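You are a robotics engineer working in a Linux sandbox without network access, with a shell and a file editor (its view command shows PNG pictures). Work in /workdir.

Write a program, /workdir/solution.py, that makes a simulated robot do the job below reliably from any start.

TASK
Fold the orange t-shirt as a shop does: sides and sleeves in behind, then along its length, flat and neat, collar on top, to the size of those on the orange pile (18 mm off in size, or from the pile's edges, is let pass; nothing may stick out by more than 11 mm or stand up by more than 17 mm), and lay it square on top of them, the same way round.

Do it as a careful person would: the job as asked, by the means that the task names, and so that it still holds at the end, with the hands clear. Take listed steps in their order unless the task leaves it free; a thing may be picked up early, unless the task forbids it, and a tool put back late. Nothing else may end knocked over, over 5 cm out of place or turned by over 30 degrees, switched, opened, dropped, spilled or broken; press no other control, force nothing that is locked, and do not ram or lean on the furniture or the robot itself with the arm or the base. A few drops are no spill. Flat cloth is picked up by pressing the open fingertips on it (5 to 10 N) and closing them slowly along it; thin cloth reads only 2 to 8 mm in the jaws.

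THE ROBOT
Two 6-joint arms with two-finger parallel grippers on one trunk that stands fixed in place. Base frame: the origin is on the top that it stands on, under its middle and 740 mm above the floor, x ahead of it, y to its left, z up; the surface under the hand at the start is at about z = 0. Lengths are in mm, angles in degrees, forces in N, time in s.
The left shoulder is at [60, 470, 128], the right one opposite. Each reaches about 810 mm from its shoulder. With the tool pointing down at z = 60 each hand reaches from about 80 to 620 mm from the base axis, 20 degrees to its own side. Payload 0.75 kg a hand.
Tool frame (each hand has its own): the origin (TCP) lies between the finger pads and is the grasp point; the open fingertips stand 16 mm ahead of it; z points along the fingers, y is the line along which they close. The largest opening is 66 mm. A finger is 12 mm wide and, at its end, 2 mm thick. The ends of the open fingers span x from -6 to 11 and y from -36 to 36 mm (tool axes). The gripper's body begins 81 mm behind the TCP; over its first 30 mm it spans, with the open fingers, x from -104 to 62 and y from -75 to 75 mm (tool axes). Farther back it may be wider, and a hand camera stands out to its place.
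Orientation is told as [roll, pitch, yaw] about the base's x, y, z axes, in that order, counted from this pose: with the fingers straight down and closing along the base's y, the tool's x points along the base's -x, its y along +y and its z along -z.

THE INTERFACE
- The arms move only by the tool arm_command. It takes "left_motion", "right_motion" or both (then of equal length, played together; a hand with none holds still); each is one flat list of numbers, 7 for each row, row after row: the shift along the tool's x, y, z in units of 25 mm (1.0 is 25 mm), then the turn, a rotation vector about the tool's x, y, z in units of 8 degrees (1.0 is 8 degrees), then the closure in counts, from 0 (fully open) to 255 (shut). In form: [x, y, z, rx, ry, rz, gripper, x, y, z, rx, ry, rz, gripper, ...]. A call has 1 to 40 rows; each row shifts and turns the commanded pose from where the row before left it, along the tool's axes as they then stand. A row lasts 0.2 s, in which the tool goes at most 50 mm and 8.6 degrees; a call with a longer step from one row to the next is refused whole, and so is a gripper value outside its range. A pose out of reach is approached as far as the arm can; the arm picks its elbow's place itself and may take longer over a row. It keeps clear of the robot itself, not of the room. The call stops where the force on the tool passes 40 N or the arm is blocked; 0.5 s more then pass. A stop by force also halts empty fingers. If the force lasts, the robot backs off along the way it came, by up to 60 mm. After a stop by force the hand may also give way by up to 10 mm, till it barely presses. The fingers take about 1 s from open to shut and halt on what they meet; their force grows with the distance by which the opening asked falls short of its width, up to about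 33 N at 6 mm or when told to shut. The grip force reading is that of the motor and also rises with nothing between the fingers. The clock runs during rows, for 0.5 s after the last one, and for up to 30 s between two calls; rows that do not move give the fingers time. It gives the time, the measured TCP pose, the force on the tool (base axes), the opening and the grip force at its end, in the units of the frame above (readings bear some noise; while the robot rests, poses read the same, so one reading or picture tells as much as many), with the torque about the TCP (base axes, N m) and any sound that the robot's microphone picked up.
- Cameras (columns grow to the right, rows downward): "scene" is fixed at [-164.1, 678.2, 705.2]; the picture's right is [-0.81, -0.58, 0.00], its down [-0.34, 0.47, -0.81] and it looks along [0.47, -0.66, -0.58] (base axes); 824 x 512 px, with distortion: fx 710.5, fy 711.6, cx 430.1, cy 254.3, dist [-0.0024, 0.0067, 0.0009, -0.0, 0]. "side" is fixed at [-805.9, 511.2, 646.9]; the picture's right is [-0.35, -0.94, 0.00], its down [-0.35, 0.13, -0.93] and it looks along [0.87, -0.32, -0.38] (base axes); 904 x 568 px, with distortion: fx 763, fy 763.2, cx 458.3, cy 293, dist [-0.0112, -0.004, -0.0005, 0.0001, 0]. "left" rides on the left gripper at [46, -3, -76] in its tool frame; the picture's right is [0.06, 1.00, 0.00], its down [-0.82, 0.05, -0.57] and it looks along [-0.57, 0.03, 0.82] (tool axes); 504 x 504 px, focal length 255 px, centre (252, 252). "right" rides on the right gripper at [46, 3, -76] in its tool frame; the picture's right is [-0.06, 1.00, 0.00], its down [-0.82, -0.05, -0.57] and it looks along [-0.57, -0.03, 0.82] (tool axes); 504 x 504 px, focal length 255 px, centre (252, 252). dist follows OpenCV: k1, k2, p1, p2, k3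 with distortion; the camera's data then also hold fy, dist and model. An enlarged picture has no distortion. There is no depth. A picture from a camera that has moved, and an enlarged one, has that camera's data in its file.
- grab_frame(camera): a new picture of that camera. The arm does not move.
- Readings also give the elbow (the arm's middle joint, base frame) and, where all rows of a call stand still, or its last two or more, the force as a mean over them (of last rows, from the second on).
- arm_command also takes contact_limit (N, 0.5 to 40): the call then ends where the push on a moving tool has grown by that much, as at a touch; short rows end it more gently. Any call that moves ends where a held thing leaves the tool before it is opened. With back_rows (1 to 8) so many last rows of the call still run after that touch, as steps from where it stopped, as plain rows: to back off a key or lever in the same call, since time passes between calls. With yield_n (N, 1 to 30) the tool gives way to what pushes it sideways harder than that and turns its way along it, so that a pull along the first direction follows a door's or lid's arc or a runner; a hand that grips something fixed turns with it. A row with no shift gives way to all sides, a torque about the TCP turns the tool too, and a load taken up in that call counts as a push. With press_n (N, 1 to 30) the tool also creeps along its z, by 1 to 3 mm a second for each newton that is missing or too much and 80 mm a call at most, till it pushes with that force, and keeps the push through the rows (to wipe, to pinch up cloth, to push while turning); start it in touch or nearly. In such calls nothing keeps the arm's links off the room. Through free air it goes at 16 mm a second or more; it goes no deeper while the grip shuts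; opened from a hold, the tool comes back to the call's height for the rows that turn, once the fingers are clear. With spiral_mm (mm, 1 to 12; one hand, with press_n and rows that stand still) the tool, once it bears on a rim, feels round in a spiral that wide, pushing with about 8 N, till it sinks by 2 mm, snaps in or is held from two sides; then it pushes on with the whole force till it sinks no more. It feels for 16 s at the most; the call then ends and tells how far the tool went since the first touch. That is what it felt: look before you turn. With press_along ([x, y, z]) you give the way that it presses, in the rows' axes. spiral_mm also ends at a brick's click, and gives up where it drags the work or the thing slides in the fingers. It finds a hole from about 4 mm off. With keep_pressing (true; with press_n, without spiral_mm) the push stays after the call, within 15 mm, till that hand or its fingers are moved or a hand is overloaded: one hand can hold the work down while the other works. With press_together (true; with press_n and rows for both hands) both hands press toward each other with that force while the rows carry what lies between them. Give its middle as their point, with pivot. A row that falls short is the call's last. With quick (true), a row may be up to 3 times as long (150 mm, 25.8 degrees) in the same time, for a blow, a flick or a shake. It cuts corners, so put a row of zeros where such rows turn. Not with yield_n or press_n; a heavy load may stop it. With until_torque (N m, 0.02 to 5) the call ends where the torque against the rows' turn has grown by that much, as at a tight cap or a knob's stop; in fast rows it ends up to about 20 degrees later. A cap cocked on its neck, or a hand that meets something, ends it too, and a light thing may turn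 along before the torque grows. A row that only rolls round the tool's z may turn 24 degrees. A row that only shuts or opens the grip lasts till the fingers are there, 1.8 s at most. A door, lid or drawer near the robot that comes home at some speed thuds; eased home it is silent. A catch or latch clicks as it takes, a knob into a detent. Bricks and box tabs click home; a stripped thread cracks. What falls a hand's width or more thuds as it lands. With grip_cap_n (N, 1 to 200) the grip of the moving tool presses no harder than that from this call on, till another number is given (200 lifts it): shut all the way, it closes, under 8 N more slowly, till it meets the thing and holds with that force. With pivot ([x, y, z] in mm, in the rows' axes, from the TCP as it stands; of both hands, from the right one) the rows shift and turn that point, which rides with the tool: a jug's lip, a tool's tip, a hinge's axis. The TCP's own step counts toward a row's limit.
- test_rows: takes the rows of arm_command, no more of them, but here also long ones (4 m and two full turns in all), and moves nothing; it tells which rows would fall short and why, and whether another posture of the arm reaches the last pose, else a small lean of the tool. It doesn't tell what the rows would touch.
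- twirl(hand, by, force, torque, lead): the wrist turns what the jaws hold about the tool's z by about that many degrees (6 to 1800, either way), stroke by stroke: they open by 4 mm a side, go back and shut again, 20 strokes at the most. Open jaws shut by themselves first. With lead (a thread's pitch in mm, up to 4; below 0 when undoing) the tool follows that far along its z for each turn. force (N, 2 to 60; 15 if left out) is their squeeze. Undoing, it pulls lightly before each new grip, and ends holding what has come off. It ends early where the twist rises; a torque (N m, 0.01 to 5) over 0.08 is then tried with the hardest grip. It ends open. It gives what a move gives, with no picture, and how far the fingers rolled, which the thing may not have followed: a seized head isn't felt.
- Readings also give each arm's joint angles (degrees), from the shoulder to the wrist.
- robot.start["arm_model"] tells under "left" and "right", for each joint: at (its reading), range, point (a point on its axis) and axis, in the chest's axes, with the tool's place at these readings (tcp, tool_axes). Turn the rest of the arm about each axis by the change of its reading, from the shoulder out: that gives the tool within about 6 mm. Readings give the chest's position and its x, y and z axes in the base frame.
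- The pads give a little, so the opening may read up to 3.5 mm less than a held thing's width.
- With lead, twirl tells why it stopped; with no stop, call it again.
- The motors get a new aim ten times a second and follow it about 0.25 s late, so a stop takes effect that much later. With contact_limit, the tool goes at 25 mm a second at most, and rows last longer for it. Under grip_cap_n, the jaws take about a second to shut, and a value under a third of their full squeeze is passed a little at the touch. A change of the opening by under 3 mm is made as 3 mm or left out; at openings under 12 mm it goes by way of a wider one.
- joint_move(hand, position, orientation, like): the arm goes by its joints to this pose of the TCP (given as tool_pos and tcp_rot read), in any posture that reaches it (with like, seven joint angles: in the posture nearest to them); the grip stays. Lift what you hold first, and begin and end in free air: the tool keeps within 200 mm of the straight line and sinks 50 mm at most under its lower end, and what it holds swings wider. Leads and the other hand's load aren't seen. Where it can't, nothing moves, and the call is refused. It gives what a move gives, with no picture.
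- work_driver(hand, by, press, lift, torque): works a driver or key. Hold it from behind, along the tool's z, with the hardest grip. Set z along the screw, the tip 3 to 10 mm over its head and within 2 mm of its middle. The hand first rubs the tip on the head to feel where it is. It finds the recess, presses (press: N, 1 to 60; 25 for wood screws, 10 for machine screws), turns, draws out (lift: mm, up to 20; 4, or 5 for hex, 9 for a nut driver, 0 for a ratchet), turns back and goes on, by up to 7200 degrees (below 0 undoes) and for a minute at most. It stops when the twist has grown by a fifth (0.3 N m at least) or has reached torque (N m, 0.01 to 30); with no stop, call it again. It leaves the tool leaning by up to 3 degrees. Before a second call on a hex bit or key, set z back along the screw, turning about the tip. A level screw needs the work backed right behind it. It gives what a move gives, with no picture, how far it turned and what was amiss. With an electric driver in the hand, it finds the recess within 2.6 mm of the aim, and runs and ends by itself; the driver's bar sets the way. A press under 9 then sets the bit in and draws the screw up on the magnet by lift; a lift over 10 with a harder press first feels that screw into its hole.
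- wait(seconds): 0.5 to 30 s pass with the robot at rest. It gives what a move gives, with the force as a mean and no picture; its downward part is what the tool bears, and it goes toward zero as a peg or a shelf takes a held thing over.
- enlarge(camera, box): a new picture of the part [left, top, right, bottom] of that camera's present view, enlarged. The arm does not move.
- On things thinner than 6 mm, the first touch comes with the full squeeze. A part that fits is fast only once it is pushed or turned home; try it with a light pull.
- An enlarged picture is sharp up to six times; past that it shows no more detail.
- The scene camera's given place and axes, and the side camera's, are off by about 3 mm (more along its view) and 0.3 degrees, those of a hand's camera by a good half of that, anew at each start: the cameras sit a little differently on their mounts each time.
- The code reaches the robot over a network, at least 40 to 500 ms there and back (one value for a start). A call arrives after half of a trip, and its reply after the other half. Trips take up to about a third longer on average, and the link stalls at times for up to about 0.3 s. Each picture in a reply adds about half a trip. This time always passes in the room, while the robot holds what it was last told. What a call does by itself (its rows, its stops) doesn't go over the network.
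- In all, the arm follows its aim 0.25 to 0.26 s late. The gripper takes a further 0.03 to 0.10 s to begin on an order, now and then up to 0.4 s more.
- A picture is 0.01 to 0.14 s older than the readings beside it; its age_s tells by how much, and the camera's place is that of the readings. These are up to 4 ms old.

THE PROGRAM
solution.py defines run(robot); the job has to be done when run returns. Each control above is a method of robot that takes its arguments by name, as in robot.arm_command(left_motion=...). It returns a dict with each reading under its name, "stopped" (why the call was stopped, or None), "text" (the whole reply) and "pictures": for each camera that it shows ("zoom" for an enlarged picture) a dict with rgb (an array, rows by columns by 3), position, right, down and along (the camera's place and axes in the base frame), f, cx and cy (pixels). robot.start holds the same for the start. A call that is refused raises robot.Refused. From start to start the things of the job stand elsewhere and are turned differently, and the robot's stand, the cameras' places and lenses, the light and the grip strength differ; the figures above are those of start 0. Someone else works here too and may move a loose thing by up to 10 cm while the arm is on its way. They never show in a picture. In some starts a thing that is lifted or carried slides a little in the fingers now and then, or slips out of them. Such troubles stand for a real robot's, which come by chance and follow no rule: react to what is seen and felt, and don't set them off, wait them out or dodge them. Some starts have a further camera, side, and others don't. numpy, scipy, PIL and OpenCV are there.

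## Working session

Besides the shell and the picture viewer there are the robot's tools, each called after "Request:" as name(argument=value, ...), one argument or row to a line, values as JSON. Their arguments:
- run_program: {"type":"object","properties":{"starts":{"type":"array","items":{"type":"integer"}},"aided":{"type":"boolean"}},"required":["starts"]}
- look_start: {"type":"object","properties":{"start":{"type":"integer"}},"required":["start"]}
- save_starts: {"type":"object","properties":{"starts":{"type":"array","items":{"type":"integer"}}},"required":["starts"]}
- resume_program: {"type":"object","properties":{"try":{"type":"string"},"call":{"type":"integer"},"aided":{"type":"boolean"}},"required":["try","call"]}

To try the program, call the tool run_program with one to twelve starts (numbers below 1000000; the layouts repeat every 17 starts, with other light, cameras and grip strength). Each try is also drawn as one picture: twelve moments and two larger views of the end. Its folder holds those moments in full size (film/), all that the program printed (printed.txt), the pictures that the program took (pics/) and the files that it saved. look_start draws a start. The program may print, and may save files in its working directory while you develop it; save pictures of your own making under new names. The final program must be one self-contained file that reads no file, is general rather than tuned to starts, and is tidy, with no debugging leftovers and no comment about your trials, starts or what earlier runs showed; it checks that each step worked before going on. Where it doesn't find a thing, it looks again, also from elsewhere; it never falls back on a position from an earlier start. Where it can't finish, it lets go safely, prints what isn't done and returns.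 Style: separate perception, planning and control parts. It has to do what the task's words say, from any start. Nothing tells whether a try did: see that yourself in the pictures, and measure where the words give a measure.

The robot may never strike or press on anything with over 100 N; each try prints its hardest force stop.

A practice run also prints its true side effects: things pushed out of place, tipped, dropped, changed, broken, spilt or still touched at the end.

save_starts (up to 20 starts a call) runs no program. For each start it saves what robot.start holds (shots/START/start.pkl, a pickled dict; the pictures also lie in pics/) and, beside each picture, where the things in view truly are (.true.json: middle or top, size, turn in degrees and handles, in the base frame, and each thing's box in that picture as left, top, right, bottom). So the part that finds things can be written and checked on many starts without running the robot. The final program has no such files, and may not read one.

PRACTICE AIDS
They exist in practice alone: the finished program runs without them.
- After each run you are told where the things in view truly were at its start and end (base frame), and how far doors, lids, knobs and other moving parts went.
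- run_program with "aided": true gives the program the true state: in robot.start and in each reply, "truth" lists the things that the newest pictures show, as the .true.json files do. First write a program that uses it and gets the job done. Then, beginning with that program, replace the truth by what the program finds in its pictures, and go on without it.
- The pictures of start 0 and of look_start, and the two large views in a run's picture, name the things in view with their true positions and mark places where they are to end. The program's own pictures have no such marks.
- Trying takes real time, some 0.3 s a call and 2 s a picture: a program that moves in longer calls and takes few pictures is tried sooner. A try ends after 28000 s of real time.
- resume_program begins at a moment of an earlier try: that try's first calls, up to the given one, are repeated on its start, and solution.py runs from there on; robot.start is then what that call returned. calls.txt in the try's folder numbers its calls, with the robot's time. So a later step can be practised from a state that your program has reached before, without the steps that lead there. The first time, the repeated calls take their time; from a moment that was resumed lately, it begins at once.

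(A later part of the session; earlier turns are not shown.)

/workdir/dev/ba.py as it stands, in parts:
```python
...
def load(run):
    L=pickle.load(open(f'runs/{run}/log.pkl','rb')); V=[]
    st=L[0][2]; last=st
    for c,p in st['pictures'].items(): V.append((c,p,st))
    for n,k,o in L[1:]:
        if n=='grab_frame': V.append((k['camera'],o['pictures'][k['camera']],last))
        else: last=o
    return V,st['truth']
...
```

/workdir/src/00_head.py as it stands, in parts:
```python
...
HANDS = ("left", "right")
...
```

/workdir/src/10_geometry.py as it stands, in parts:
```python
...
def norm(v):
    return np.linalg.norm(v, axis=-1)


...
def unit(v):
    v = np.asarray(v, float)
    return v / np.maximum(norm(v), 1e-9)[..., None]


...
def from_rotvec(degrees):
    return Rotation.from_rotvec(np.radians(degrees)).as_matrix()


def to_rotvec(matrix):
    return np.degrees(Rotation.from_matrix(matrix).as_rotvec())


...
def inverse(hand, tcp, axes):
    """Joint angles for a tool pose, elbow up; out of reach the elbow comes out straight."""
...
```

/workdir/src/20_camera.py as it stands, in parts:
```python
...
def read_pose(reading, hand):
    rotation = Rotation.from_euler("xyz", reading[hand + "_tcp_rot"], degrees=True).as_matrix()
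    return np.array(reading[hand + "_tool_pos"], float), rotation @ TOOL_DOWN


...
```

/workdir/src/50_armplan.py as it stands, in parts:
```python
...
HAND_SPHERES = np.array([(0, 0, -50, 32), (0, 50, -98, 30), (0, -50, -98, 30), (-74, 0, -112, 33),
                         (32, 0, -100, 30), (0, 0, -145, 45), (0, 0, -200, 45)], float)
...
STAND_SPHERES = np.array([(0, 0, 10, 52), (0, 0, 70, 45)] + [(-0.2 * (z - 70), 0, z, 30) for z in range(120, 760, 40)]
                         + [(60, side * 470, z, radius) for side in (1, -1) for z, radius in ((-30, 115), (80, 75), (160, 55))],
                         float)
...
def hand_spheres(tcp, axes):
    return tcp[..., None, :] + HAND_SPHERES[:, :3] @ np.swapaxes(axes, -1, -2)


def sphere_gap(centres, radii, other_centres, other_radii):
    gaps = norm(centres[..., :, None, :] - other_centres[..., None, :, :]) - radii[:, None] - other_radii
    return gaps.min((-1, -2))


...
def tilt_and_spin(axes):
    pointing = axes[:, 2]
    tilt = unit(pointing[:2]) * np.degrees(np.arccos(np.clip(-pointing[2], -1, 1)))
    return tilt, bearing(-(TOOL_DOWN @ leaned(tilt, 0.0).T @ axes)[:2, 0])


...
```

```bash
cd /workdir && cat src/35_pile* src/45_folded* src/52_routes*
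```

```text
# =============================================================================
# Perception: the print and the pile
# =============================================================================

PACKET_LENGTH, PACKET_WIDTH = PILE_SIZE = np.array([244.0, 215.0])      # a folded shirt, as on the pile
PILE_HEIGHT, LOADED_HEIGHT = 42.0, 62.0      # of the pile without and with the new shirt
DISC_RADIUS = 47.0                           # the print: a pale disc with a dark eye ...
TEXT_BELOW_DISC, TEXT_SIZE = 80.0, (26.0, 150.0)   # ... and a line of text on the side away from the collar


def find_disc(rgb, grid):
    """Where a top-down picture shows the printed disc most clearly: its middle and a score up to 1."""
    orange, value = is_orange(rgb), rgb.max(-1).astype(np.float32)
    if not orange.any():
        return None, 0.0
    pale = ~orange & (value > 0.8 * np.median(value[orange]))
    reach = int((DISC_RADIUS + 18) / grid.step)
    radius = norm(np.stack(np.mgrid[-reach:reach + 1, -reach:reach + 1], -1)) * grid.step

    def share(mask, inner, outer):
        ring = ((radius >= inner) & (radius < outer)).astype(np.float32)
        return cv2.filter2D(mask.astype(np.float32), -1, ring / ring.sum(), borderType=cv2.BORDER_CONSTANT)

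    score = (share(pale, 20, DISC_RADIUS) * share(orange, DISC_RADIUS, DISC_RADIUS + 16)
             * (0.3 + 0.7 * share(~pale, 0, 12)))
    best = np.unravel_index(score.argmax(), grid.shape)
    return grid.to_table(best[::-1]), float(score[best])


def print_direction(rgb, grid, disc):
    """The unit vector from the text to the disc, which points at the collar, and how clear the text is."""
    orange = is_orange(rgb)
    pale = (~orange & (rgb.max(-1) > 0.8 * np.median(rgb.max(-1)[orange]))).astype(np.float32)
    angles = np.arange(0.0, 360.0, 1.0)
    ahead = heading(angles)[:, None, None]

    def band(mask, first, last):
        down = np.arange(first, last + 1, 3.0)[:, None, None]
        across = np.linspace(-0.5, 0.5, 40)[:, None] * TEXT_SIZE[1]
        return grid.sample(mask, disc - down * ahead + across * left_of(ahead)).mean((1, 2))

    near, far = TEXT_BELOW_DISC - TEXT_SIZE[0] / 2, TEXT_BELOW_DISC + TEXT_SIZE[0] / 2
    score = band(pale, near, far) * band(orange, near - 14, near - 2) * (0.5 + 0.5 * band(orange, far + 2, far + 8))
    score = ndimage.gaussian_filter1d(score, 2.0, mode="wrap")
    return heading(angles[score.argmax()]), float(score.max())


@dataclass
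class Print(Box):
    """The print on a shirt that lies face up: the middle of its disc, the way to the collar, and its height."""
    height: float = 0.0


def sharpest(views, point, count=5):
    """The views that show most detail at this point, the best first."""
    def detail(view):
        sight = point - view.position
        return view.shows(point) * view.focal[0] * sight[2] ** 2 / norm(sight) ** 3

    return sorted(views, key=detail, reverse=True)[:count]


def find_print(views, near, height):
    """The print near a place and at about this height, from the rays of all views that show it; None if none does."""
    grid = Grid(near - 190.0, near + 190.0, 1.5)
    sightings = []
    for view in views:
        disc, score = find_disc(view.top_down(view.rgb, grid, height), grid)
        if score > 0.55:
            sight = at_height(disc, height) - view.position
            sightings.append((view, unit(sight), view.focal[0] * sight[2] ** 2 / norm(sight) ** 3))
    if not sightings:
        return None
    seen, rays, weights = (list(part) for part in zip(*sightings))
    rays, weights, origins = np.array(rays), np.array(weights) ** 2, np.array([view.position for view in seen])
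    across_ray = np.eye(3) - rays[:, :, None] * rays[:, None]
    trust, prior = weights / weights.max(), np.diag([0.0, 0.0, 0.01])
    for _ in range(6):
        middle = np.linalg.solve(np.einsum("n,nij->ij", trust, across_ray) + prior,
                                 np.einsum("n,nij,nj->i", trust, across_ray, origins) + prior[2] * height)
        miss = norm(np.einsum("nij,nj->ni", across_ray, middle - origins))
        trust = weights / weights.max() / (1 + (miss / 3.0) ** 2)
    grid = Grid(middle[:2] - 135.0, middle[:2] + 135.0, 1.5)
    directions = [print_direction(seen[k].top_down(seen[k].rgb, grid, middle[2]), grid, middle[:2]) for k in np.argsort(-trust)[:5]]
    ahead = unit(sum(direction * score ** 2 for direction, score in directions))
    return Print(middle[:2], ahead, 2 * DISC_RADIUS, 2 * DISC_RADIUS, middle[2])


def measure_pile(views, mark):
    """The outline of the folded shirt that bears this print; None if its edges aren't seen."""
    views = sharpest(views, at_height(mark.centre, mark.height), 7)
    slants = np.array([edge_lines(view, mark)[1:, 1] for view in views])
    if np.isnan(slants).all():
        return None
    frame = replace(mark, ahead=heading(bearing(mark.ahead) + 0.6 * np.nanmedian(slants)))
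    reaches = np.fmin.reduce([edge_lines(view, frame)[:, 0] for view in views]).reshape(2, 2)
    offsets = (reaches - PILE_SIZE[:, None] / 2) * [1, -1]
    if np.isnan(offsets).all(1).any():
        return None
    return Box(frame.point(*np.nanmean(offsets, 1)), frame.ahead, *reaches.sum(1))


def edge_lines(view, mark):
    """The cloth's edges ahead of, behind, left and right of a print: how far out, and how slanted."""
    grid = Grid(mark.centre - 200.0, mark.centre + 200.0, 1.0)
    rgb = view.top_down(view.rgb, grid, mark.height - 10.0)
    usable = view.top_down(usable_pixels(view, None) * np.uint8(255), grid, mark.height - 10.0) > 250
    orange = is_orange(rgb)
    bare = ~orange & (rgb.max(-1) > 42) & usable
    out, aside = np.arange(175.0, 80.0, -1.0), np.linspace(-75.0, 75.0, 31)
    lines = np.full((4, 2), np.nan)
    for line, way in zip(lines, (mark.ahead, -mark.ahead, left_of(mark.ahead), -left_of(mark.ahead))):
        spots = mark.centre + out[:, None, None] * way + aside[:, None] * left_of(way)
        edge = (grid.sample(orange, spots) > 0.5).argmax(0)
        clear = (edge > 5) & (grid.sample(bare, spots)[edge - 5, np.arange(len(aside))] > 0.5)
        if clear.sum() > 15:
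            line[:] = np.percentile(out[edge[clear]], 90), -np.degrees(np.polyfit(aside[clear], out[edge[clear]], 1)[0])
    return lines


def cloth_in_view(views):
    """The places that any cloth covers, and the middles of the two clearest printed discs on it."""
    grid = Grid((-250.0, -750.0), (900.0, 750.0), 3.0)
    top = TopView(views, grid, 30.0)
    cloth, discs = grid.morph(top.cloth, cv2.MORPH_OPEN, 12), []
    rgb = top.rgb * grid.morph(cloth, cv2.MORPH_DILATE, 20)[..., None]
    for _ in range(2):
        disc, score = find_disc(rgb, grid)
        if score > 0.2:
            discs.append(disc)
            rgb[norm(grid.points() - disc) < 110.0] = 0
    return grid.points()[cloth], discs


def find_pile(views):
    """The printed patch of cloth that has the size and the height of the pile, and its print; None if there is none."""
    best = 45.0, None
    for disc in cloth_in_view(views)[1]:
        mark = find_print(views, disc, PILE_HEIGHT)
        outline = mark and measure_pile(views, mark)
        if outline:
            misfit = np.nan_to_num(np.abs([outline.length, outline.width] - PILE_SIZE), nan=12.0).sum() + abs(mark.height - PILE_HEIGHT)
            if misfit < best[0]:
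                best = misfit, (replace(outline, length=PACKET_LENGTH, width=PACKET_WIDTH), mark)
    return best[1]


def overhangs(views, pile):
    """How far cloth stands out over the pile's front, rear, left and right edges, as (edge, place along it) arrays.

    Returns the distances, the places on the edges, and the edges' outward directions.
    """
    outward = np.array([pile.ahead, -pile.ahead, left_of(pile.ahead), -left_of(pile.ahead)])
    halves = np.repeat(PILE_SIZE / 2, 2)
    aside = np.linspace(-1.0, 1.0, 21) * (halves[::-1, None] - 6.0)
    places = pile.centre + (halves[:, None] * outward)[:, None] + aside[..., None] * left_of(outward)[:, None]
    out = np.arange(-25.0, 70.0)
    points = at_height(places[:, :, None] + out[:, None] * outward[:, None, None], PILE_HEIGHT + 6.0)
    free = np.zeros(points.shape[:-1], bool)
    for view in views:
        bare = usable_pixels(view, None) & ~is_orange(view.rgb) & ~is_dark(view.rgb)
        column, row = np.moveaxis(view.project(points), -1, 0)
        free |= ndimage.map_coordinates(bare.astype(np.float32), [row, column], order=1) > 0.5
    return out[0] + np.cumprod(~free, -1).sum(-1), places, outward


# =============================================================================
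# Perception: the shirt while it is being folded
# =============================================================================

# With both sides folded in, the strip is so wide at its waist. It narrows towards the collar,
# since the shoulders open out a little while they hang free in the last fold.
STRIP_WIDTH, TAPER = 202.0, 0.022


def half_width(along):
    return STRIP_WIDTH / 2 - TAPER * along


def straight_edge(top, frame, side):
    """The line that the outline follows along one side of a frame: offset, slope, and how far it strays; None if unseen."""
    if not top.shows_cloth():
        return None
    outline = Outline.of(top)
    along, across = (frame.local(outline.points) * [1, side]).T
    on_edge = outline.real & (side * outline.normals @ left_of(frame.ahead) > 0.7) & (along > -215) & (along < 190) & (across > 30)
    if on_edge.sum() < 50:
        return None
    along, across, weight = along[on_edge], across[on_edge], np.ones(on_edge.sum())
    for _ in range(5):
        slope, offset = np.polyfit(along, across, 1, w=weight)
        misses = across - offset - slope * along
        weight = 1 / np.sqrt(1 + (misses / 3.0) ** 2)
    return offset, slope, np.percentile(np.abs(misses), 97)


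def cloth_ends(top, frame, across):
    """How far along a frame the cloth begins and ends, at this distance from its middle line."""
    along = np.arange(-320.0, 321.0)
    covered = top.grid.sample(top.mask, frame.point(along[:, None], across + np.linspace(-10.0, 10.0, 5))).mean(1) > 0.5
    return along[covered][[0, -1]] if covered.any() else np.zeros(2)


def centred(top, strip):
    """The strip, slid along till it ends at the cloth's neck points, with the length that the cloth has."""
    hem, neck = np.mean([cloth_ends(top, strip, side * NECK_POINT[1]) for side in (1, -1)], 0) + [0.0, 3.0]
    return replace(strip, centre=strip.point(neck - NECK_POINT[0], 0.0), length=neck - hem)


def is_regular(top, strip, strays):
    """Whether a strip with such uneven creases is straight enough, has its full length and has the print in its middle."""
    disc = print_offset(top, strip)
    trace("regular", strip.length, strip.width, strays, disc)
    return disc is not None and norm(disc) < V['disc_tol'] and strays < V['stray_tol'] and abs(strip.length - SHIRT_LENGTH) < V['length_tol']


def measure_half_folded(top, expected, side):
    """The strip that begins at the crease of a shirt with one side folded in; None if that fold is amiss."""
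    crease = straight_edge(top, expected, side)
    if crease is None:
        return None
    offset, slope, strays = crease
    angle = bearing(expected.ahead) + side * np.degrees(np.arctan(slope + TAPER))
    strip = centred(top, Box(expected.point(0.0, side * (offset - STRIP_WIDTH / 2)), heading(angle), SHIRT_LENGTH, STRIP_WIDTH))
    hem, shoulder = cloth_ends(top, strip, -side * STRIP_WIDTH / 2)
    trace("half", offset, np.degrees(slope), hem, shoulder)
    return strip if is_regular(top, strip, strays) and shoulder - hem > 395.0 else None


def measure_strip(top, expected):
    """The strip that is left with both sides folded in; None if it isn't straight, even and of the right size."""
    edges = [straight_edge(top, expected, side) for side in (1, -1)]
    if None in edges:
        return None
    (left, left_slope, left_strays), (right, right_slope, right_strays) = edges
    angle = bearing(expected.ahead) + np.degrees(np.arctan((left_slope - right_slope) / 2))
    strip = centred(top, Box(expected.point(0.0, (left - right) / 2), heading(angle), SHIRT_LENGTH, left + right))
    ends = np.array([HEM_CORNER[0], SHOULDER_END[0]])
    misfit = strip.width + (left_slope + right_slope) * ends - 2 * half_width(ends)
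    trace("strip", strip.width + (left_slope + right_slope) * ends, misfit)
    return strip if is_regular(top, strip, max(left_strays, right_strays)) and np.abs(misfit).max() < V['width_tol'] else None

# =============================================================================
# Planning: where to hold the shirt, and the fingertips' routes
# =============================================================================

SIDE_ALLOWANCE = 7.0                         # a fold comes to lie so far outside the pinches that made it
WAIST_ALLOWANCE = 30.0                       # the same for the thick fold across the strip
TAUT = 4.0                                   # each hand draws so much outward to keep the cloth between them straight


@dataclass(frozen=True)
class Touch:
    """How the fingers pinch cloth up and let it go."""
    opening: float = 33.0
    force: float = 10.0
    rows: int = 4                            # the time that they take to shut
    height: float = 12.0                     # at which they let go ...
    release: float = 36.0                    # ... by opening so far ...
    stroke: float = 0.0                      # ... and drawing on by so much, which smooths the edge


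@dataclass(frozen=True, eq=False)
class Hold:
    """Two places in the pattern by which the shirt is taken up, and how it is laid down from them."""
    grips: np.ndarray
    way: np.ndarray                          # the direction in which the hands draw it out
    depth: float                             # how far it hangs down
    closing: float                           # the fingers close along this bearing in the pattern ...
    leeway: float                            # ... give or take so much
    touch: Touch = Touch()
    run_up: float = 60.0                     # how far its lower end is drawn along the table
    speed: float = 45.0


def pair(along, across):
    return np.array([(along, across), (along, -across)])


def on_crease(along, side):
    return np.array([along, side * (half_width(along) - SIDE_ALLOWANCE)])


BY_SLEEVES = Hold(pair(111.0, 236.0), np.array([1.0, 0.0]), 353.0, 0.0, 75.0)
BY_HEM = Hold(pair(-221.0, 153.0), np.array([-1.0, 0.0]), 463.0, 0.0, 30.0, Touch(height=7.0, release=20.0, stroke=35.0))
BY_SIDE = {side: Hold(np.array([on_crease(203.0, side), on_crease(-230.0, side)]), np.array([0.0, side]), SLEEVE_TIP[1] + 100.0,
                      90.0, 15.0, Touch(height=14.0, release=30.0), 45.0, 40.0) for side in (1, -1)}
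BY_WAIST = Hold(pair(3.0, STRIP_WIDTH / 2 - 28.0), np.array([-1.0, 0.0]), 247.0, 0.0, 15.0,
                Touch(opening=66.0, force=12.0, rows=7, height=22.0, release=30.0), 40.0, 36.0)
FLAP_DEPTH = SLEEVE_TIP[1] - 100.0


@dataclass
class Grasp:
    """Where a hold's grips lie on the table, and the bearing along which the fingers close there."""
    hold: Hold
    points: np.ndarray
    closing: float
    face_up: bool                            # how the shirt should lie after it is laid by this grasp

    def pinches(self, hand):
        """The pinches for both hands, when `hand` takes the first grip."""
        return {who: Pinch(point, self.closing, self.hold.leeway) for who, point in zip((hand, OTHER[hand]), self.points)}

    def tips(self, hand):
        return dict(zip((hand, OTHER[hand]), self.points))

    def turned_over(self):
        return replace(self, points=self.points[::-1], face_up=not self.face_up)


def grasp_at(top, hold, frame, places, face_up=True):
    closing = bearing(frame.ahead) + hold.closing
    return Grasp(hold, np.array([fingers_fit(top, place, closing, hold.touch.opening) for place in places]), closing, face_up)


def tip_pinch(top, place, pointing):
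    closing = bearing(pointing) + 90.0
    return Pinch(fingers_fit(top, place - 14.0 * pointing, closing, Touch.opening), closing, 90.0)


def corner_pinches(top):
    """Pinches at the corners of a heap, each with a score for how well its corner stands out."""
    outline = Outline.of(top)
    sharp, pointing = outline.sharpness()
    score = 0.5 * sharp + norm(outline.points - outline.points.mean(0)) - 1000 * ~outline.real
    return [(score[k], tip_pinch(top, outline.points[k], pointing[k]))
            for k in np.nonzero(score == ndimage.maximum_filter1d(score, 15, mode="wrap"))[0]]


def tail_pinch(top, held):
    """The pinch at the end of the cloth that is farthest from where it is held."""
    outline = Outline.of(top)
    sharp, pointing = outline.sharpness()
    k = (norm(outline.points - held[:2]) + 0.15 * sharp - 1000 * ~outline.real).argmax()
    return tip_pinch(top, outline.points[k], pointing[k])


def spreading_grasps(seen):
    """The grasps that bring the shirt nearer to lying flat with its front up."""
    grasps = []
    if seen.hem:
        along, across = BY_HEM.grips[0]
        hem = grasp_at(seen.top, BY_HEM, seen.hem, seen.hem.point(*pair(along, across + seen.hem.width / 2 - HEM_CORNER[1]).T),
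                       seen.face_up)
        grasps.append(hem if seen.face_up else hem.turned_over())
    tips = [seen.matcher.sleeve_tip(seen.collar, side) for side in (1, -1)] if seen.collar else [None]
    if all(tip is not None for tip in tips):
        inward = (BY_SLEEVES.grips - pair(*SLEEVE_TIP)) @ seen.collar.axes()
        sleeves = grasp_at(seen.top, BY_SLEEVES, seen.collar, tips + inward, seen.face_up)
        grasps += [sleeves, sleeves.turned_over()]
    return grasps


def side_grasp(top, strip, side):
    """The grasp along the crease that is still to be made on this side of a strip."""
    hem, shoulder = (cloth_ends(top, strip, on_crease(along, side)[1])[end] for end, along in enumerate((HEM_CORNER[0], SHOULDER_END[0])))
    return grasp_at(top, BY_SIDE[side], strip, [strip.point(*on_crease(along, side)) for along in (shoulder - 17.0, hem + 12.0)])


def waist_grasp(top, strip):
    return grasp_at(top, BY_WAIST, strip, strip.point(*(BY_WAIST.grips + pair(0.0, (strip.width - STRIP_WIDTH) / 2)).T))


def laying_routes(tips, ends, way, depth, run_up, floor=0.0, peel=None, lift=14, descent=10):
    """Routes that lift the cloth till it hangs free, then draw it along `way` while they lower it to `ends`.

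    With `peel` the hands first rise to the full height while they go along that vector.
    Returns the routes, and how far the line between the hands has turned at each of their points.
    """
    hands, way = list(tips), at_height(way, 0.0)
    first, last = np.array([tips[hand] for hand in hands]), np.array([ends[hand] for hand in hands])
    start, end = first.mean(0), last.mean(0)
    first_arm, last_arm = first[0] - start, last[0] - end
    top = at_height(end - way * (depth + run_up), floor + depth + 30.0)
    share = np.linspace(0.0, 1.0, lift + 1)
    if peel is None:
        rising = start + (top - start) * np.column_stack([share, share, np.sin(share * np.pi / 2)])
        turning = ease(share * 1.15)
    else:
        peeled = at_height(start[:2] + peel, depth)
        rising = np.vstack([np.linspace(start, peeled, lift // 2 + 1),
                            peeled + (top - peeled) * np.column_stack([share, share, ease(2.5 * share)])[2::2]])
        turning = np.r_[np.zeros(lift // 2 + 1), ease(share[2::2])]
    middle = np.vstack([rising, np.linspace(top, end, descent + 1)[1:]])
    facing = SIDE[hands[0]] * 90.0
    turn_by = (wrap(bearing(last_arm) - facing) - wrap(bearing(first_arm) - facing)) * (len(hands) - 1)
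    turns = np.r_[turning, np.ones(descent)] * turn_by
    settled = ease(np.arange(len(middle)) / 5.0)
    length = norm(first_arm[:2]) + settled * (norm(last_arm[:2]) - norm(first_arm[:2]))
    arms = at_height(heading(bearing(first_arm) + turns) * length[:, None], first_arm[2] + settled * (last_arm[2] - first_arm[2]))
    return {hand: middle + sign * arms for hand, sign in zip(hands, (1, -1))}, turns


def tucking_routes(tips, way, height, count=8):
    """Routes that lift a crease till the flap beyond it hangs free, and lay it back with the flap underneath."""
    middle, routes = np.mean(list(tips.values()), 0), {}
    for hand, tip in tips.items():
        taut = tip + TAUT * unit(tip - middle)
        top = taut + at_height(-way * V['tuck_in'], V['tuck_up'])
        routes[hand] = np.vstack([np.linspace(tip, top, count + 1), np.linspace(top, at_height(taut, height), count + 1)[1:]])
    return routes
```

```bash
cd /workdir && cat dev/env.py dev/rec.py | head -150; grep -l "robot's body" runs/*/trace.txt | wc -l; grep -h "robot's body" runs/*/trace.txt | cut -c1-330 | head -30
```

```text
import glob,pickle,sys,time,os,json
for _f in sorted(glob.glob('/workdir/src/*.py')): exec(compile(open(_f).read(),_f,'exec'))
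def trace(*a): pass
np.set_printoptions(precision=1,suppress=True,linewidth=200)
def show(ims,cols,path='/tmp/a.png',size=None):
    if size: ims=[cv2.resize(i,size,interpolation=cv2.INTER_AREA) for i in ims]
    H=max(i.shape[0] for i in ims); W=max(i.shape[1] for i in ims)
    ims=[np.pad(i if i.ndim==3 else np.dstack([i]*3),((0,H-i.shape[0]+2),(0,W-i.shape[1]+2),(0,0))) for i in ims]; ims+=[ims[0]*0]*(-len(ims)%cols)
    cv2.imwrite(path,np.vstack([np.hstack(ims[i:i+cols]) for i in range(0,len(ims),cols)])[...,::-1])
def label(im,t,pos=(4,14)):
    im=np.ascontiguousarray(im); cv2.putText(im,str(t),pos,0,0.45,(0,0,0),3); cv2.putText(im,str(t),pos,0,0.45,(255,255,0),1); return im
def loadlog(run):
    d=glob.glob(f'/workdir/runs/{run}')[0]
    L,X=pickle.load(open(d+'/log.pkl','rb'))
    for n,k,o in L:
        if n!='note':
            for p in o['pictures'].values(): p['rgb']=cv2.imdecode(np.frombuffer(p['rgb'],'u1'),1)
    return L,X

# ---- development recorder ----
import pickle as _pickle, time as _time, traceback as _tb
class Recorder:
    def __init__(s,robot):
        s._r=robot; s.start=robot.start; s.Refused=robot.Refused; s.log=[('start',{},s._slim(robot.start))]; s.truth=robot.start.get('truth'); s.f=open('trace.txt','w'); s.t=0; s.t0=_time.time(); s.extra={}
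    def _slim(s,o):
        o=dict(o); o['pictures']={c:{**p,'rgb':cv2.imencode('.png',p['rgb'])[1].tobytes()} for c,p in o.get('pictures',{}).items()}; return o
    def note(s,*a):
        t=' '.join(str(np.round(x,1).tolist()) if isinstance(x,(np.ndarray,float)) else str(x) for x in a); s.f.write(f'# {t}\n'); s.f.flush(); s.log.append(('note',{},t))
    def __getattr__(s,name):
        def call(**k):
            t=_time.time(); o=getattr(s._r,name)(**k); dt=_time.time()-t
            s.log.append((name,k,s._slim(o))); s.truth=o.get('truth') or s.truth
            n=sum(1 for e in s.log if e[0] not in('note','start'))
            if 'left_tool_pos' in o:
                hs=[h for h in HANDS if h+'_motion' in k] or HANDS
                odd=[l for l in o['text'].split('\n') if not l.startswith(('time_s','left_','right_','chest','left joints','right joints'))]
                s.f.write(f"{n} {name} rows={len(k.get(hs[0]+'_motion',[]))//7} t={o['time_s']} real={dt:.0f} { {a:b for a,b in k.items() if 'motion' not in a} } "+' '.join(f"{h[0]}:{o[h+'_tool_pos']} F{o[h+'_wrist_force']} g{o[h+'_finger_gap']}" for h in hs)+(f" STOP {o['stopped']}" if o['stopped'] else '')+(' '+str(odd) if odd else '')+'\n')
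            else: s.f.write(f"{n} {name} {k} real={dt:.0f}\n")
            s.f.flush(); return o
        return call
    def shirt(s):
        return [t for t in s.truth if t['name']=='orange t-shirt'][0]
    def close(s):
        _pickle.dump((s.log,s.extra),open('log.pkl','wb')); print('real',round(_time.time()-s.t0))
def run(robot):
    rec=Recorder(robot)
    try: experiment(rec)
    except Exception: print(_tb.format_exc()[-900:])
    finally: rec.close()
16
14 arm_command rows=12 t=16.9 real=4 {'quick': True} l:[126.8, 209.4, 117.7] F[-0.2, 2.5, 2.2] g30.0 ["left hand out of reach, approached as far as the arm can: row 12 (row 12: the arm would meet the robot's body; short by 11.0 mm and 7.0 degrees)"]
10 arm_command rows=15 t=12.6 real=3 {'quick': True} l:[181.8, 279.4, 335.6] F[-1.6, 4.0, -5.6] g65.9 r:[285.4, -240.3, 529.2] F[-2.1, -4.0, -11.1] g65.9 ["left hand out of reach, approached as far as the arm can: row 12 (row 12: the arm would meet the robot's body; short by 9.0 mm and 11.0 degrees)"]
34 arm_command rows=11 t=63.6 real=5 {'quick': True} l:[271.0, 158.8, 476.4] F[1.8, -0.1, -3.3] g65.9 r:[308.5, -126.4, 303.9] F[-3.9, -7.1, -5.0] g65.9 ["left hand out of reach, approached as far as the arm can: row 8 (row 8: the arm would meet the robot's body; short by 16.0 mm and 3.0 degrees)"]
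4 arm_command rows=8 t=6.6 real=2 {'quick': True} l:[138.4, 174.9, 232.6] F[2.8, -5.0, 3.7] g66.1 r:[220.2, -161.2, 226.4] F[4.7, 3.3, 1.7] g66.1 ["left hand out of reach, approached as far as the arm can: row 7 (row 7: the arm would meet the robot's body; short by 10.0 mm and 4.0 degrees)"]
10 arm_command rows=6 t=14.5 real=3 {'quick': True} l:[152.0, 123.0, 507.9] F[-0.1, 5.7, -11.3] g66.1 r:[188.9, -126.0, 525.0] F[1.6, 3.9, 5.2] g66.1 ["left hand out of reach, approached as far as the arm can: row 5 (row 5: the arm would meet the robot's body; short by 7.0 mm and 2.0 degrees)", "right hand out of reach, approach
10 arm_command rows=15 t=10.7 real=3 {'quick': True} l:[186.3, 306.1, 345.1] F[0.8, -0.9, -5.1] g65.9 r:[452.6, -137.4, 274.0] F[-14.1, -5.3, -5.5] g65.9 ["left hand out of reach, approached as far as the arm can: row 14 (row 14: the arm would meet the robot's body; short by 12.0 mm and 6.0 degrees)"]
36 arm_command rows=11 t=56.8 real=5 {'quick': True} l:[276.6, 158.1, 477.8] F[0.9, -0.1, -3.6] g65.7 r:[307.3, -117.3, 291.0] F[-4.5, -8.0, -5.8] g65.9 ["left hand out of reach, approached as far as the arm can: row 8 (row 8: the arm would meet the robot's body; short by 11.0 mm and 2.0 degrees)"]
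10 arm_command rows=8 t=12.0 real=2 {'quick': True} l:[169.5, 127.5, 555.6] F[-0.9, -0.9, -5.9] g65.9 r:[191.6, -137.2, 526.8] F[-0.6, -6.3, -11.8] g65.9 ["right hand out of reach, approached as far as the arm can: row 7 (row 7: the arm would meet the robot's body; short by 14.0 mm and 1.0 degrees)"]
19 arm_command rows=10 t=21.1 real=1 {'quick': True} l:[284.9, 280.8, 431.0] F[-2.4, 4.4, -8.4] g66.1 r:[203.1, -134.1, 475.8] F[0.0, 0.4, -2.5] g66.1 ["right hand out of reach, approached as far as the arm can: row 4 (row 4: the arm would meet the robot's body; short by 36.0 mm and 8.0 degrees)"]
66 arm_command rows=3 t=144.4 real=5 {} l:[126.9, 337.4, 43.4] F[0.4, -0.1, 3.2] g33.0 r:[88.3, 5.7, 36.0] F[0.6, 1.6, 2.6] g33.0 ["left hand out of reach, approached as far as the arm can: row 3 (row 3: the arm would meet the robot's body; short by 10.0 mm and 0.0 degrees)"]
67 arm_command rows=4 t=145.3 real=8 {} l:[126.8, 337.5, 43.2] F[-0.3, 0.7, 4.8] g33.0 r:[88.2, 4.9, 32.8] F[1.2, 0.8, 3.0] g33.0 ["left hand out of reach, approached as far as the arm can: row 1 (row 1: the arm would meet the robot's body; short by 5.0 mm and 0.0 degrees)"]
69 arm_command rows=2 t=147.2 real=7 {} l:[126.8, 337.6, 42.9] F[-0.4, 0.9, 3.2] g33.0 r:[88.5, 4.8, 25.5] F[-0.8, 0.9, 3.5] g33.0 ["left hand out of reach, approached as far as the arm can: row 1 (row 1: the arm would meet the robot's body; short by 4.0 mm and 0.0 degrees)"]
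70 arm_command rows=2 t=148.1 real=8 {} l:[126.8, 337.6, 42.8] F[-0.7, 0.5, 3.2] g33.0 r:[88.9, 4.9, 23.0] F[0.6, 2.4, 2.9] g33.0 ["left hand out of reach, approached as far as the arm can: row 1 (row 1: the arm would meet the robot's body; short by 3.0 mm and 0.0 degrees)"]
71 arm_command rows=2 t=149.0 real=8 {} l:[126.7, 337.7, 42.7] F[0.1, 0.2, 2.5] g33.0 r:[88.7, 4.2, 19.3] F[0.5, 3.4, 3.9] g33.0 ["left hand out of reach, approached as far as the arm can: row 1 (row 1: the arm would meet the robot's body; short by 4.0 mm and 0.0 degrees)"]
85 arm_command rows=3 t=168.7 real=10 {} l:[114.1, 335.1, 48.0] F[0.7, 0.0, 3.9] g33.0 r:[89.0, 3.1, 32.4] F[0.0, 2.2, 3.2] g32.7 ["left hand out of reach, approached as far as the arm can: row 3 (row 3: the arm would meet the robot's body; short by 10.0 mm and 0.0 degrees)"]
86 arm_command rows=5 t=169.6 real=8 {} l:[114.0, 335.2, 47.8] F[0.1, -0.1, 3.2] g33.0 r:[88.8, 2.8, 29.6] F[1.3, 2.9, 3.1] g32.7 ["left hand out of reach, approached as far as the arm can: row 1 (row 1: the arm would meet the robot's body; short by 5.0 mm and 0.0 degrees)"]
87 arm_command rows=2 t=170.4 real=8 {} l:[113.9, 335.4, 47.7] F[1.2, -0.4, 3.5] g33.0 r:[89.0, 2.8, 26.6] F[0.1, 1.4, 1.8] g32.7 ["left hand out of reach, approached as far as the arm can: row 1 (row 1: the arm would meet the robot's body; short by 4.0 mm and 0.0 degrees)"]
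88 arm_command rows=2 t=171.3 real=8 {} l:[113.9, 335.5, 47.6] F[0.7, -1.2, 2.1] g33.0 r:[88.7, 2.4, 23.8] F[1.2, 0.8, 3.8] g32.7 ["left hand out of reach, approached as far as the arm can: row 1 (row 1: the arm would meet the robot's body; short by 4.0 mm and 0.0 degrees)"]
89 arm_command rows=2 t=172.2 real=7 {} l:[113.8, 335.6, 47.5] F[0.2, -0.9, 2.9] g33.0 r:[88.9, 2.7, 19.3] F[0.3, 2.1, 2.5] g32.7 ["left hand out of reach, approached as far as the arm can: row 1 (row 1: the arm would meet the robot's body; short by 4.0 mm and 0.0 degrees)"]
90 arm_command rows=2 t=173.1 real=9 {} l:[113.8, 335.7, 47.5] F[0.4, 0.0, 3.5] g33.0 r:[88.9, 2.4, 17.4] F[-0.9, -1.7, 4.9] g32.7 ["left hand out of reach, approached as far as the arm can: row 1 (row 1: the arm would meet the robot's body; short by 4.0 mm and 0.0 degrees)"]
103 arm_command rows=8 t=192.0 real=26 {'quick': True} l:[117.4, 334.0, 72.4] F[0.4, -1.3, 1.8] g33.0 r:[94.4, 9.1, 63.8] F[-3.6, -12.7, -0.2] g32.7 ["left hand out of reach, approached as far as the arm can: row 8 (row 8: the arm would meet the robot's body; short by 6.0 mm and 1.0 degrees)"]
104 arm_command rows=3 t=193.1 real=7 {} l:[114.2, 335.7, 49.9] F[1.0, 0.0, 3.5] g33.0 r:[95.7, 13.5, 45.2] F[0.2, 2.4, 3.7] g32.7 ["left hand out of reach, approached as far as the arm can: row 2 (row 2: the arm would meet the robot's body; short by 6.0 mm and 0.0 degrees)"]
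105 arm_command rows=5 t=193.9 real=7 {} l:[114.1, 335.8, 49.5] F[0.9, 0.9, 4.0] g33.0 r:[95.3, 12.4, 41.9] F[0.9, 1.0, 2.8] g32.7 ["left hand out of reach, approached as far as the arm can: row 1 (row 1: the arm would meet the robot's body; short by 5.0 mm and 0.0 degrees)"]
106 arm_command rows=2 t=194.8 real=6 {} l:[114.0, 335.9, 49.4] F[1.6, 0.7, 4.2] g33.0 r:[95.3, 11.8, 38.0] F[-0.8, 0.4, 3.6] g32.7 ["left hand out of reach, approached as far as the arm can: row 1 (row 1: the arm would meet the robot's body; short by 3.0 mm and 0.0 degrees)"]
107 arm_command rows=2 t=195.7 real=6 {} l:[113.9, 336.0, 49.4] F[0.5, 0.3, 3.5] g33.0 r:[95.6, 12.5, 34.3] F[0.3, 0.5, 2.7] g32.7 ["left hand out of reach, approached as far as the arm can: row 1 (row 1: the arm would meet the robot's body; short by 4.0 mm and 0.0 degrees)"]
108 arm_command rows=2 t=196.5 real=7 {} l:[113.9, 336.1, 49.3] F[1.2, 0.2, 3.6] g33.0 r:[95.8, 12.7, 30.5] F[-0.3, -0.3, 1.9] g32.7 ["left hand out of reach, approached as far as the arm can: row 1 (row 1: the arm would meet the robot's body; short by 3.0 mm and 0.0 degrees)"]
109 arm_command rows=2 t=197.4 real=9 {} l:[113.8, 336.2, 49.2] F[0.8, -0.1, 2.3] g33.0 r:[95.7, 12.8, 27.1] F[0.8, 2.5, 2.9] g32.7 ["left hand out of reach, approached as far as the arm can: row 1 (row 1: the arm would meet the robot's body; short by 3.0 mm and 0.0 degrees)"]
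122 arm_command rows=8 t=216.5 real=5 {'quick': True} l:[115.0, 334.4, 73.2] F[1.1, -5.2, 2.2] g33.0 r:[86.9, 9.0, 65.4] F[-2.1, -7.9, -0.3] g33.0 ["left hand out of reach, approached as far as the arm can: row 8 (row 8: the arm would meet the robot's body; short by 7.0 mm and 1.0 degrees)"]
123 arm_command rows=3 t=217.6 real=2 {} l:[113.2, 335.2, 50.1] F[-1.0, -0.1, 3.2] g33.0 r:[92.2, 10.1, 42.4] F[-3.2, -12.3, 1.4] g33.0 ["left hand out of reach, approached as far as the arm can: row 2 (row 2: the arm would meet the robot's body; short by 6.0 mm and 0.0 degrees)"]
124 arm_command rows=5 t=218.5 real=2 {} l:[113.1, 335.5, 49.7] F[-1.2, -0.6, 4.6] g33.0 r:[92.4, 11.3, 39.1] F[-2.4, -6.6, 1.7] g33.0 ["left hand out of reach, approached as far as the arm can: row 1 (row 1: the arm would meet the robot's body; short by 5.0 mm and 0.0 degrees)"]
```

```bash
cd /workdir && cat > /tmp/body.py <<'EOF'
exec(open('/workdir/dev/env.py').read())
import re
seen=set()
ok=[]
for d in sorted(glob.glob('/workdir/runs/01[0-8]_*')):
    if not os.path.exists(d+'/log.pkl'): continue
    L,X=pickle.load(open(d+'/log.pkl','rb'))
    for n,k,o in L:
        if n!='arm_command': continue
        for h in HANDS:
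            p=read_pose(o,h)
            hit=any(l.startswith(h) and "robot's body" in l for l in o['text'].split('\n'))
            if hit:
                key=(d[-12:],h,tuple((p[0]//8).astype(int)))
                if key in seen: continue
                seen.add(key)
                c=hand_spheres(*p); g=norm(c[:,None]-STAND_SPHERES[:,:3])-HAND_SPHERES[:,3,None]-STAND_SPHERES[:,3]
                i,j=np.unravel_index(g.argmin(),g.shape)
                t,s=tilt_and_spin(p[1])
                print(d[-12:],h[0],p[0],t,round(s),'gap',round(g.min()),i,STAND_SPHERES[j],inverse(h,*p).round())
            elif h+'_motion' in k and p[0][2]<150: ok.append((round(float(sphere_gap(hand_spheres(*p),HAND_SPHERES[:,3],STAND_SPHERES[:,:3],STAND_SPHERES[:,3]))),h,p[0].round().tolist(),inverse(h,*p).round().tolist()))
ok=[o for o in sorted(ok) if abs(o[2][1])>250]
for o in ok[:14]: print(o)
EOF
python3 /tmp/body.py
```

```text
s/012_start0 l [126.9 337.4  43.4] [2.4 2.7] -113 gap 28 2 [ 60. 470.  80.  75.] [-68. -28. 154.   4.  55.  44.]
s/012_start0 l [114.1 335.1  48. ] [ 0.6 -0.9] -114 gap 26 2 [ 60. 470.  80.  75.] [-68. -32. 156.   0.  55.  45.]
s/012_start0 l [114.  335.2  47.8] [ 0.6 -0.9] -114 gap 26 2 [ 60. 470.  80.  75.] [-68. -32. 156.   0.  55.  45.]
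s/012_start0 l [117.4 334.   72.4] [ 0.6 -0.7] -115 gap 30 2 [ 60. 470. 160.  55.] [-67. -35. 152.   0.  62.  47.]
s/012_start0 l [113.9 336.   49.4] [ 0.1 -0.9] -114 gap 26 2 [ 60. 470.  80.  75.] [-68. -32. 156.  -0.  56.  46.]
s/012_start0 l [275.  246.1 521.5] [55.7 -4.9] -161 gap 260 3 [-82.   0. 480.  30.] [-77. -13.  61.  53. 100. 110.]
s/012_start0 r [79.7  4.6 51.1] [-29.   28.4] -49 gap 29 0 [ 0.  0. 70. 45.] [ 74.  21. 107.  54.  45.  85.]
s/012_start1 r [ -23.6 -328.3   80.3] [-38.1   3.9] 71 gap 24 4 [  60. -470.  160.   55.] [ 73. -32. 158.  41.  69. -19.]
/012_start13 l [173.7 393.9  64.6] [-10.8   4.2] -72 gap 43 0 [ 60. 470.  80.  75.] [-31. -26. 149.  -2.  68.  42.]
s/012_start4 r [ -22.6 -339.6   77.7] [-37.8  -0.5] 87 gap 17 4 [  60. -470.  160.   55.] [ 73. -31. 158.  38.  71. -33.]
/012_start43 l [166.2 383.4 497.9] [  45.5 -107.1] -125 gap 164 6 [ 60. 470. 160.  55.] [  65.  -54.  133. -130.  120.  115.]
s/014_start0 l [215.9 365.4  28.8] [10.4 -5.1] -116 gap 20 2 [ 60. 470.  80.  75.] [-36. -26. 157.   3.  37.  77.]
/014_start13 l [211.8 336.3  28.9] [16.7 -1.7] -111 gap 36 2 [ 60. 470.  80.  75.] [-54. -22. 156.  21.  37.  42.]
s/014_start4 r [ -23.9 -341.    79.3] [-38.5  -1.3] 93 gap 16 4 [  60. -470.  160.   55.] [ 73. -30. 158.  38.  72. -38.]
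s/014_start9 r [ 195.5 -329.8   22.4] [10.3  2. ] 115 gap 35 1 [  60. -470.   80.   75.] [ 53. -20. 155. -12.  38. -53.]
s/018_start5 l [179.3 383.4  79.7] [  1.6 -12.8] -81 gap 15 2 [ 60. 470. 160.  55.] [-20. -42. 155. -13.  62.  66.]
s/018_start5 l [113.9 321.4  54.4] [ 3.8 -4.7] -36 gap 37 4 [ 60. 470.  80.  75.] [-73. -34. 155.   3.  53. -39.]
(13, 'right', [-24.0, -341.0, 83.0], [72.0, -32.0, 158.0, 39.0, 73.0, -50.0])
(15, 'right', [-27.0, -339.0, 73.0], [73.0, -30.0, 159.0, 41.0, 69.0, -65.0])
(15, 'right', [-26.0, -342.0, 78.0], [72.0, -31.0, 159.0, 40.0, 71.0, -69.0])
(15, 'right', [-25.0, -342.0, 79.0], [72.0, -31.0, 159.0, 40.0, 72.0, -71.0])
(15, 'right', [-23.0, -339.0, 80.0], [71.0, -31.0, 158.0, 39.0, 72.0, -47.0])
(15, 'right', [-20.0, -339.0, 82.0], [70.0, -31.0, 158.0, 39.0, 73.0, -47.0])
(16, 'right', [-24.0, -341.0, 79.0], [73.0, -30.0, 158.0, 38.0, 72.0, -38.0])
(16, 'right', [-23.0, -341.0, 78.0], [73.0, -30.0, 158.0, 39.0, 72.0, -42.0])
(16, 'right', [-23.0, -336.0, 87.0], [70.0, -32.0, 158.0, 41.0, 73.0, -60.0])
(17, 'right', [-25.0, -340.0, 80.0], [72.0, -32.0, 158.0, 39.0, 72.0, -68.0])
(17, 'right', [-25.0, -335.0, 79.0], [72.0, -31.0, 158.0, 41.0, 70.0, -43.0])
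(17, 'right', [-24.0, -341.0, 81.0], [71.0, -32.0, 158.0, 39.0, 72.0, -71.0])
(17, 'right', [-24.0, -338.0, 77.0], [72.0, -30.0, 158.0, 40.0, 71.0, -66.0])
(17, 'right', [-23.0, -340.0, 80.0], [73.0, -31.0, 157.0, 38.0, 72.0, -38.0])
```

```bash
cd /workdir && cat > /tmp/drift.py <<'EOF'
exec(open('/workdir/dev/env.py').read())
import re
def fallen_short(aim, reached, mm, degrees):
    shift, twist = reached[0] - aim[0], to_rotvec(aim[1].T @ reached[1])
    return aim[0] + unit(shift) * min(mm, norm(shift)), aim[1] @ from_rotvec(unit(twist) * min(degrees, norm(twist)))
for mode in ('none','short','reading'):
  E=[];A=[]
  for d in sorted(glob.glob('/workdir/runs/01[248]_*')):
    if not os.path.exists(d+'/log.pkl'): continue
    L,X=pickle.load(open(d+'/log.pkl','rb'))
    aim={h:read_pose(L[0][2],h) for h in HANDS}; had={h:0 for h in HANDS}
    for n,k,o in L:
        if n!='arm_command': continue
        rows={h:np.reshape(k[h+'_motion'],(-1,7))*[25,25,25,8,8,8,1] for h in HANDS if h+'_motion' in k}
        aims={h:list(itertools.accumulate(p,stepped,initial=aim[h])) for h,p in rows.items()}
        stopped=o['stopped']
        ends=[int(r) for r in re.findall(r"(?:stopped in|as the arm can:) row (\d+)",o['text'])]
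        played=min(ends+[len(p) for p in rows.values() if not(stopped and ends)],key=lambda r:sum(norm(aims[h][r][0]-read_pose(o,h)[0]) for h in rows))
        for h in rows:
            aim[h]=read_pose(o,h) if stopped or 'press_n' in k else aims[h][played]
            m=re.search(h+r" hand out of reach.*short by ([\d.]+) mm and ([\d.]+)",o['text'])
            if m:
                had[h]=1
                if mode=='short': aim[h]=fallen_short(aim[h],read_pose(o,h),float(m[1]),float(m[2]))
                if mode=='reading': aim[h]=read_pose(o,h)
                if mode=='none' and played!=min(ends): print('played',played,ends,len(rows[h]))
            elif o[h+'_tool_pos'][2]>150 and o[h+'_finger_gap']>20:
                p=read_pose(o,h); (A if had[h] else E).append([*(p[0]-aim[h][0]),norm(p[0]-aim[h][0]),norm(to_rotvec(p[1].T@aim[h][1]))])
  for nm,e in (('clean',E),('after short',A)):
    e=np.array(e); print(mode,nm,len(e),'mean',e.mean(0),'pos pct',np.percentile(e[:,3],[50,90,99,100]),'ang',np.percentile(e[:,4],[50,90,99,100]))
EOF
python3 /tmp/drift.py; grep -h "out of reach" runs/01[248]*/trace.txt | grep -o "\[\?[\"'].*" | sed 's/[0-9.]\+/N/g' | sort | uniq -c | sort -rn | head -12 | cut -c1-330
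```

```text
none clean 1256 mean [ 0.1  0.1 -3.2  5.8  0.8] pos pct [ 5.  10.3 18.  24.7] ang [0.7 1.4 2.2 2.9]
none after short 179 mean [-4.8 -9.2 14.1 33.8  4. ] pos pct [ 19.   80.  152.1 162.5] ang [ 1.7 10.3 18.6 22.2]
short clean 1256 mean [ 0.1  0.1 -3.2  5.8  0.8] pos pct [ 5.  10.3 18.  24.7] ang [0.7 1.4 2.2 2.9]
short after short 179 mean [-1.4 -1.2  0.3  8.6  1.1] pos pct [ 7.1 16.7 24.2 30.5] ang [0.9 2.  2.8 7.7]
reading clean 1256 mean [ 0.1  0.1 -3.2  5.8  0.8] pos pct [ 5.  10.3 18.  24.7] ang [0.7 1.4 2.2 2.9]
reading after short 179 mean [ 0.8 -1.1 -3.8  7.3  1.1] pos pct [ 6.3 13.8 23.  25.7] ang [0.9 2.  4.6 6. ]
     36 ["left hand out of reach, approached as far as the arm can: row N (row N: the arm would meet the robot's body; short by N mm and N degrees)"]
     17 'quick': True} l:[N, N, N] F[N, -N, N] gN r:[N, -N, N] F[-N, -N, -N] gN ['left hand out of reach, approached as far as the arm can: row N (row N: joint N at its end (N is at the shoulder); short by N mm and N degrees)']
      5 ["right hand out of reach, approached as far as the arm can: row N (row N: the arm would meet the robot's body; short by N mm and N degrees)"]
      4 ["left hand out of reach, approached as far as the arm can: row N (row N: the arm would meet the robot's body; short by N mm and N degrees)", "right hand out of reach, approached as far as the arm can: row N (row N: the arm would meet the robot's body; short by N mm and N degrees)"]
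      4 'quick': True} l:[N, N, N] F[-N, N, -N] gN r:[N, -N, N] F[N, N, N] gN ['left hand out of reach, approached as far as the arm can: row N (row N: joint N at its end (N is at the shoulder); short by N mm and N degrees)']
      3 ['left hand out of reach, approached as far as the arm can: row N (row N: the arm is stretched; short by N mm and N degrees)']
      3 'quick': True} l:[N, N, N] F[-N, N, -N] gN r:[N, -N, N] F[-N, -N, -N] gN ['left hand out of reach, approached as far as the arm can: row N (row N: joint N at its end (N is at the shoulder); short by N mm and N degrees)']
      2 ['left hand out of reach, approached as far as the arm can: row N (row N: joint N at its end (N is at the shoulder); short by N mm and N degrees)']
      2 'quick': True} l:[N, N, N] F[N, -N, N] gN r:[N, N, N] F[-N, -N, -N] gN ["left hand out of reach, approached as far as the arm can: row N (row N: the arm would meet the robot's body; short by N mm and N degrees)"]
      2 'quick': True} l:[N, N, N] F[-N, N, N] gN r:[N, -N, N] F[N, N, N] gN ['left hand out of reach, approached as far as the arm can: row N (row N: joint N at its end (N is at the shoulder); short by N mm and N degrees)']
      1 's body); the commanded pose is now the measured one ["right hand out of reach, approached as far as the arm can: row N (row N: the arm would meet the robot's body; short by N mm and N degrees)", 'stops so far: N', "stopped in row N (right hand): the arm was blocked (arm near the robot's body); the commanded pose is now 
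      1 'quick': True} l:[N, N, N] F[N, N, N] gN r:[N, N, N] F[-N, -N, -N] gN ["left hand out of reach, approached as far as the arm can: row N (row N: the arm would meet the robot's body; short by N mm and N degrees)"]
```

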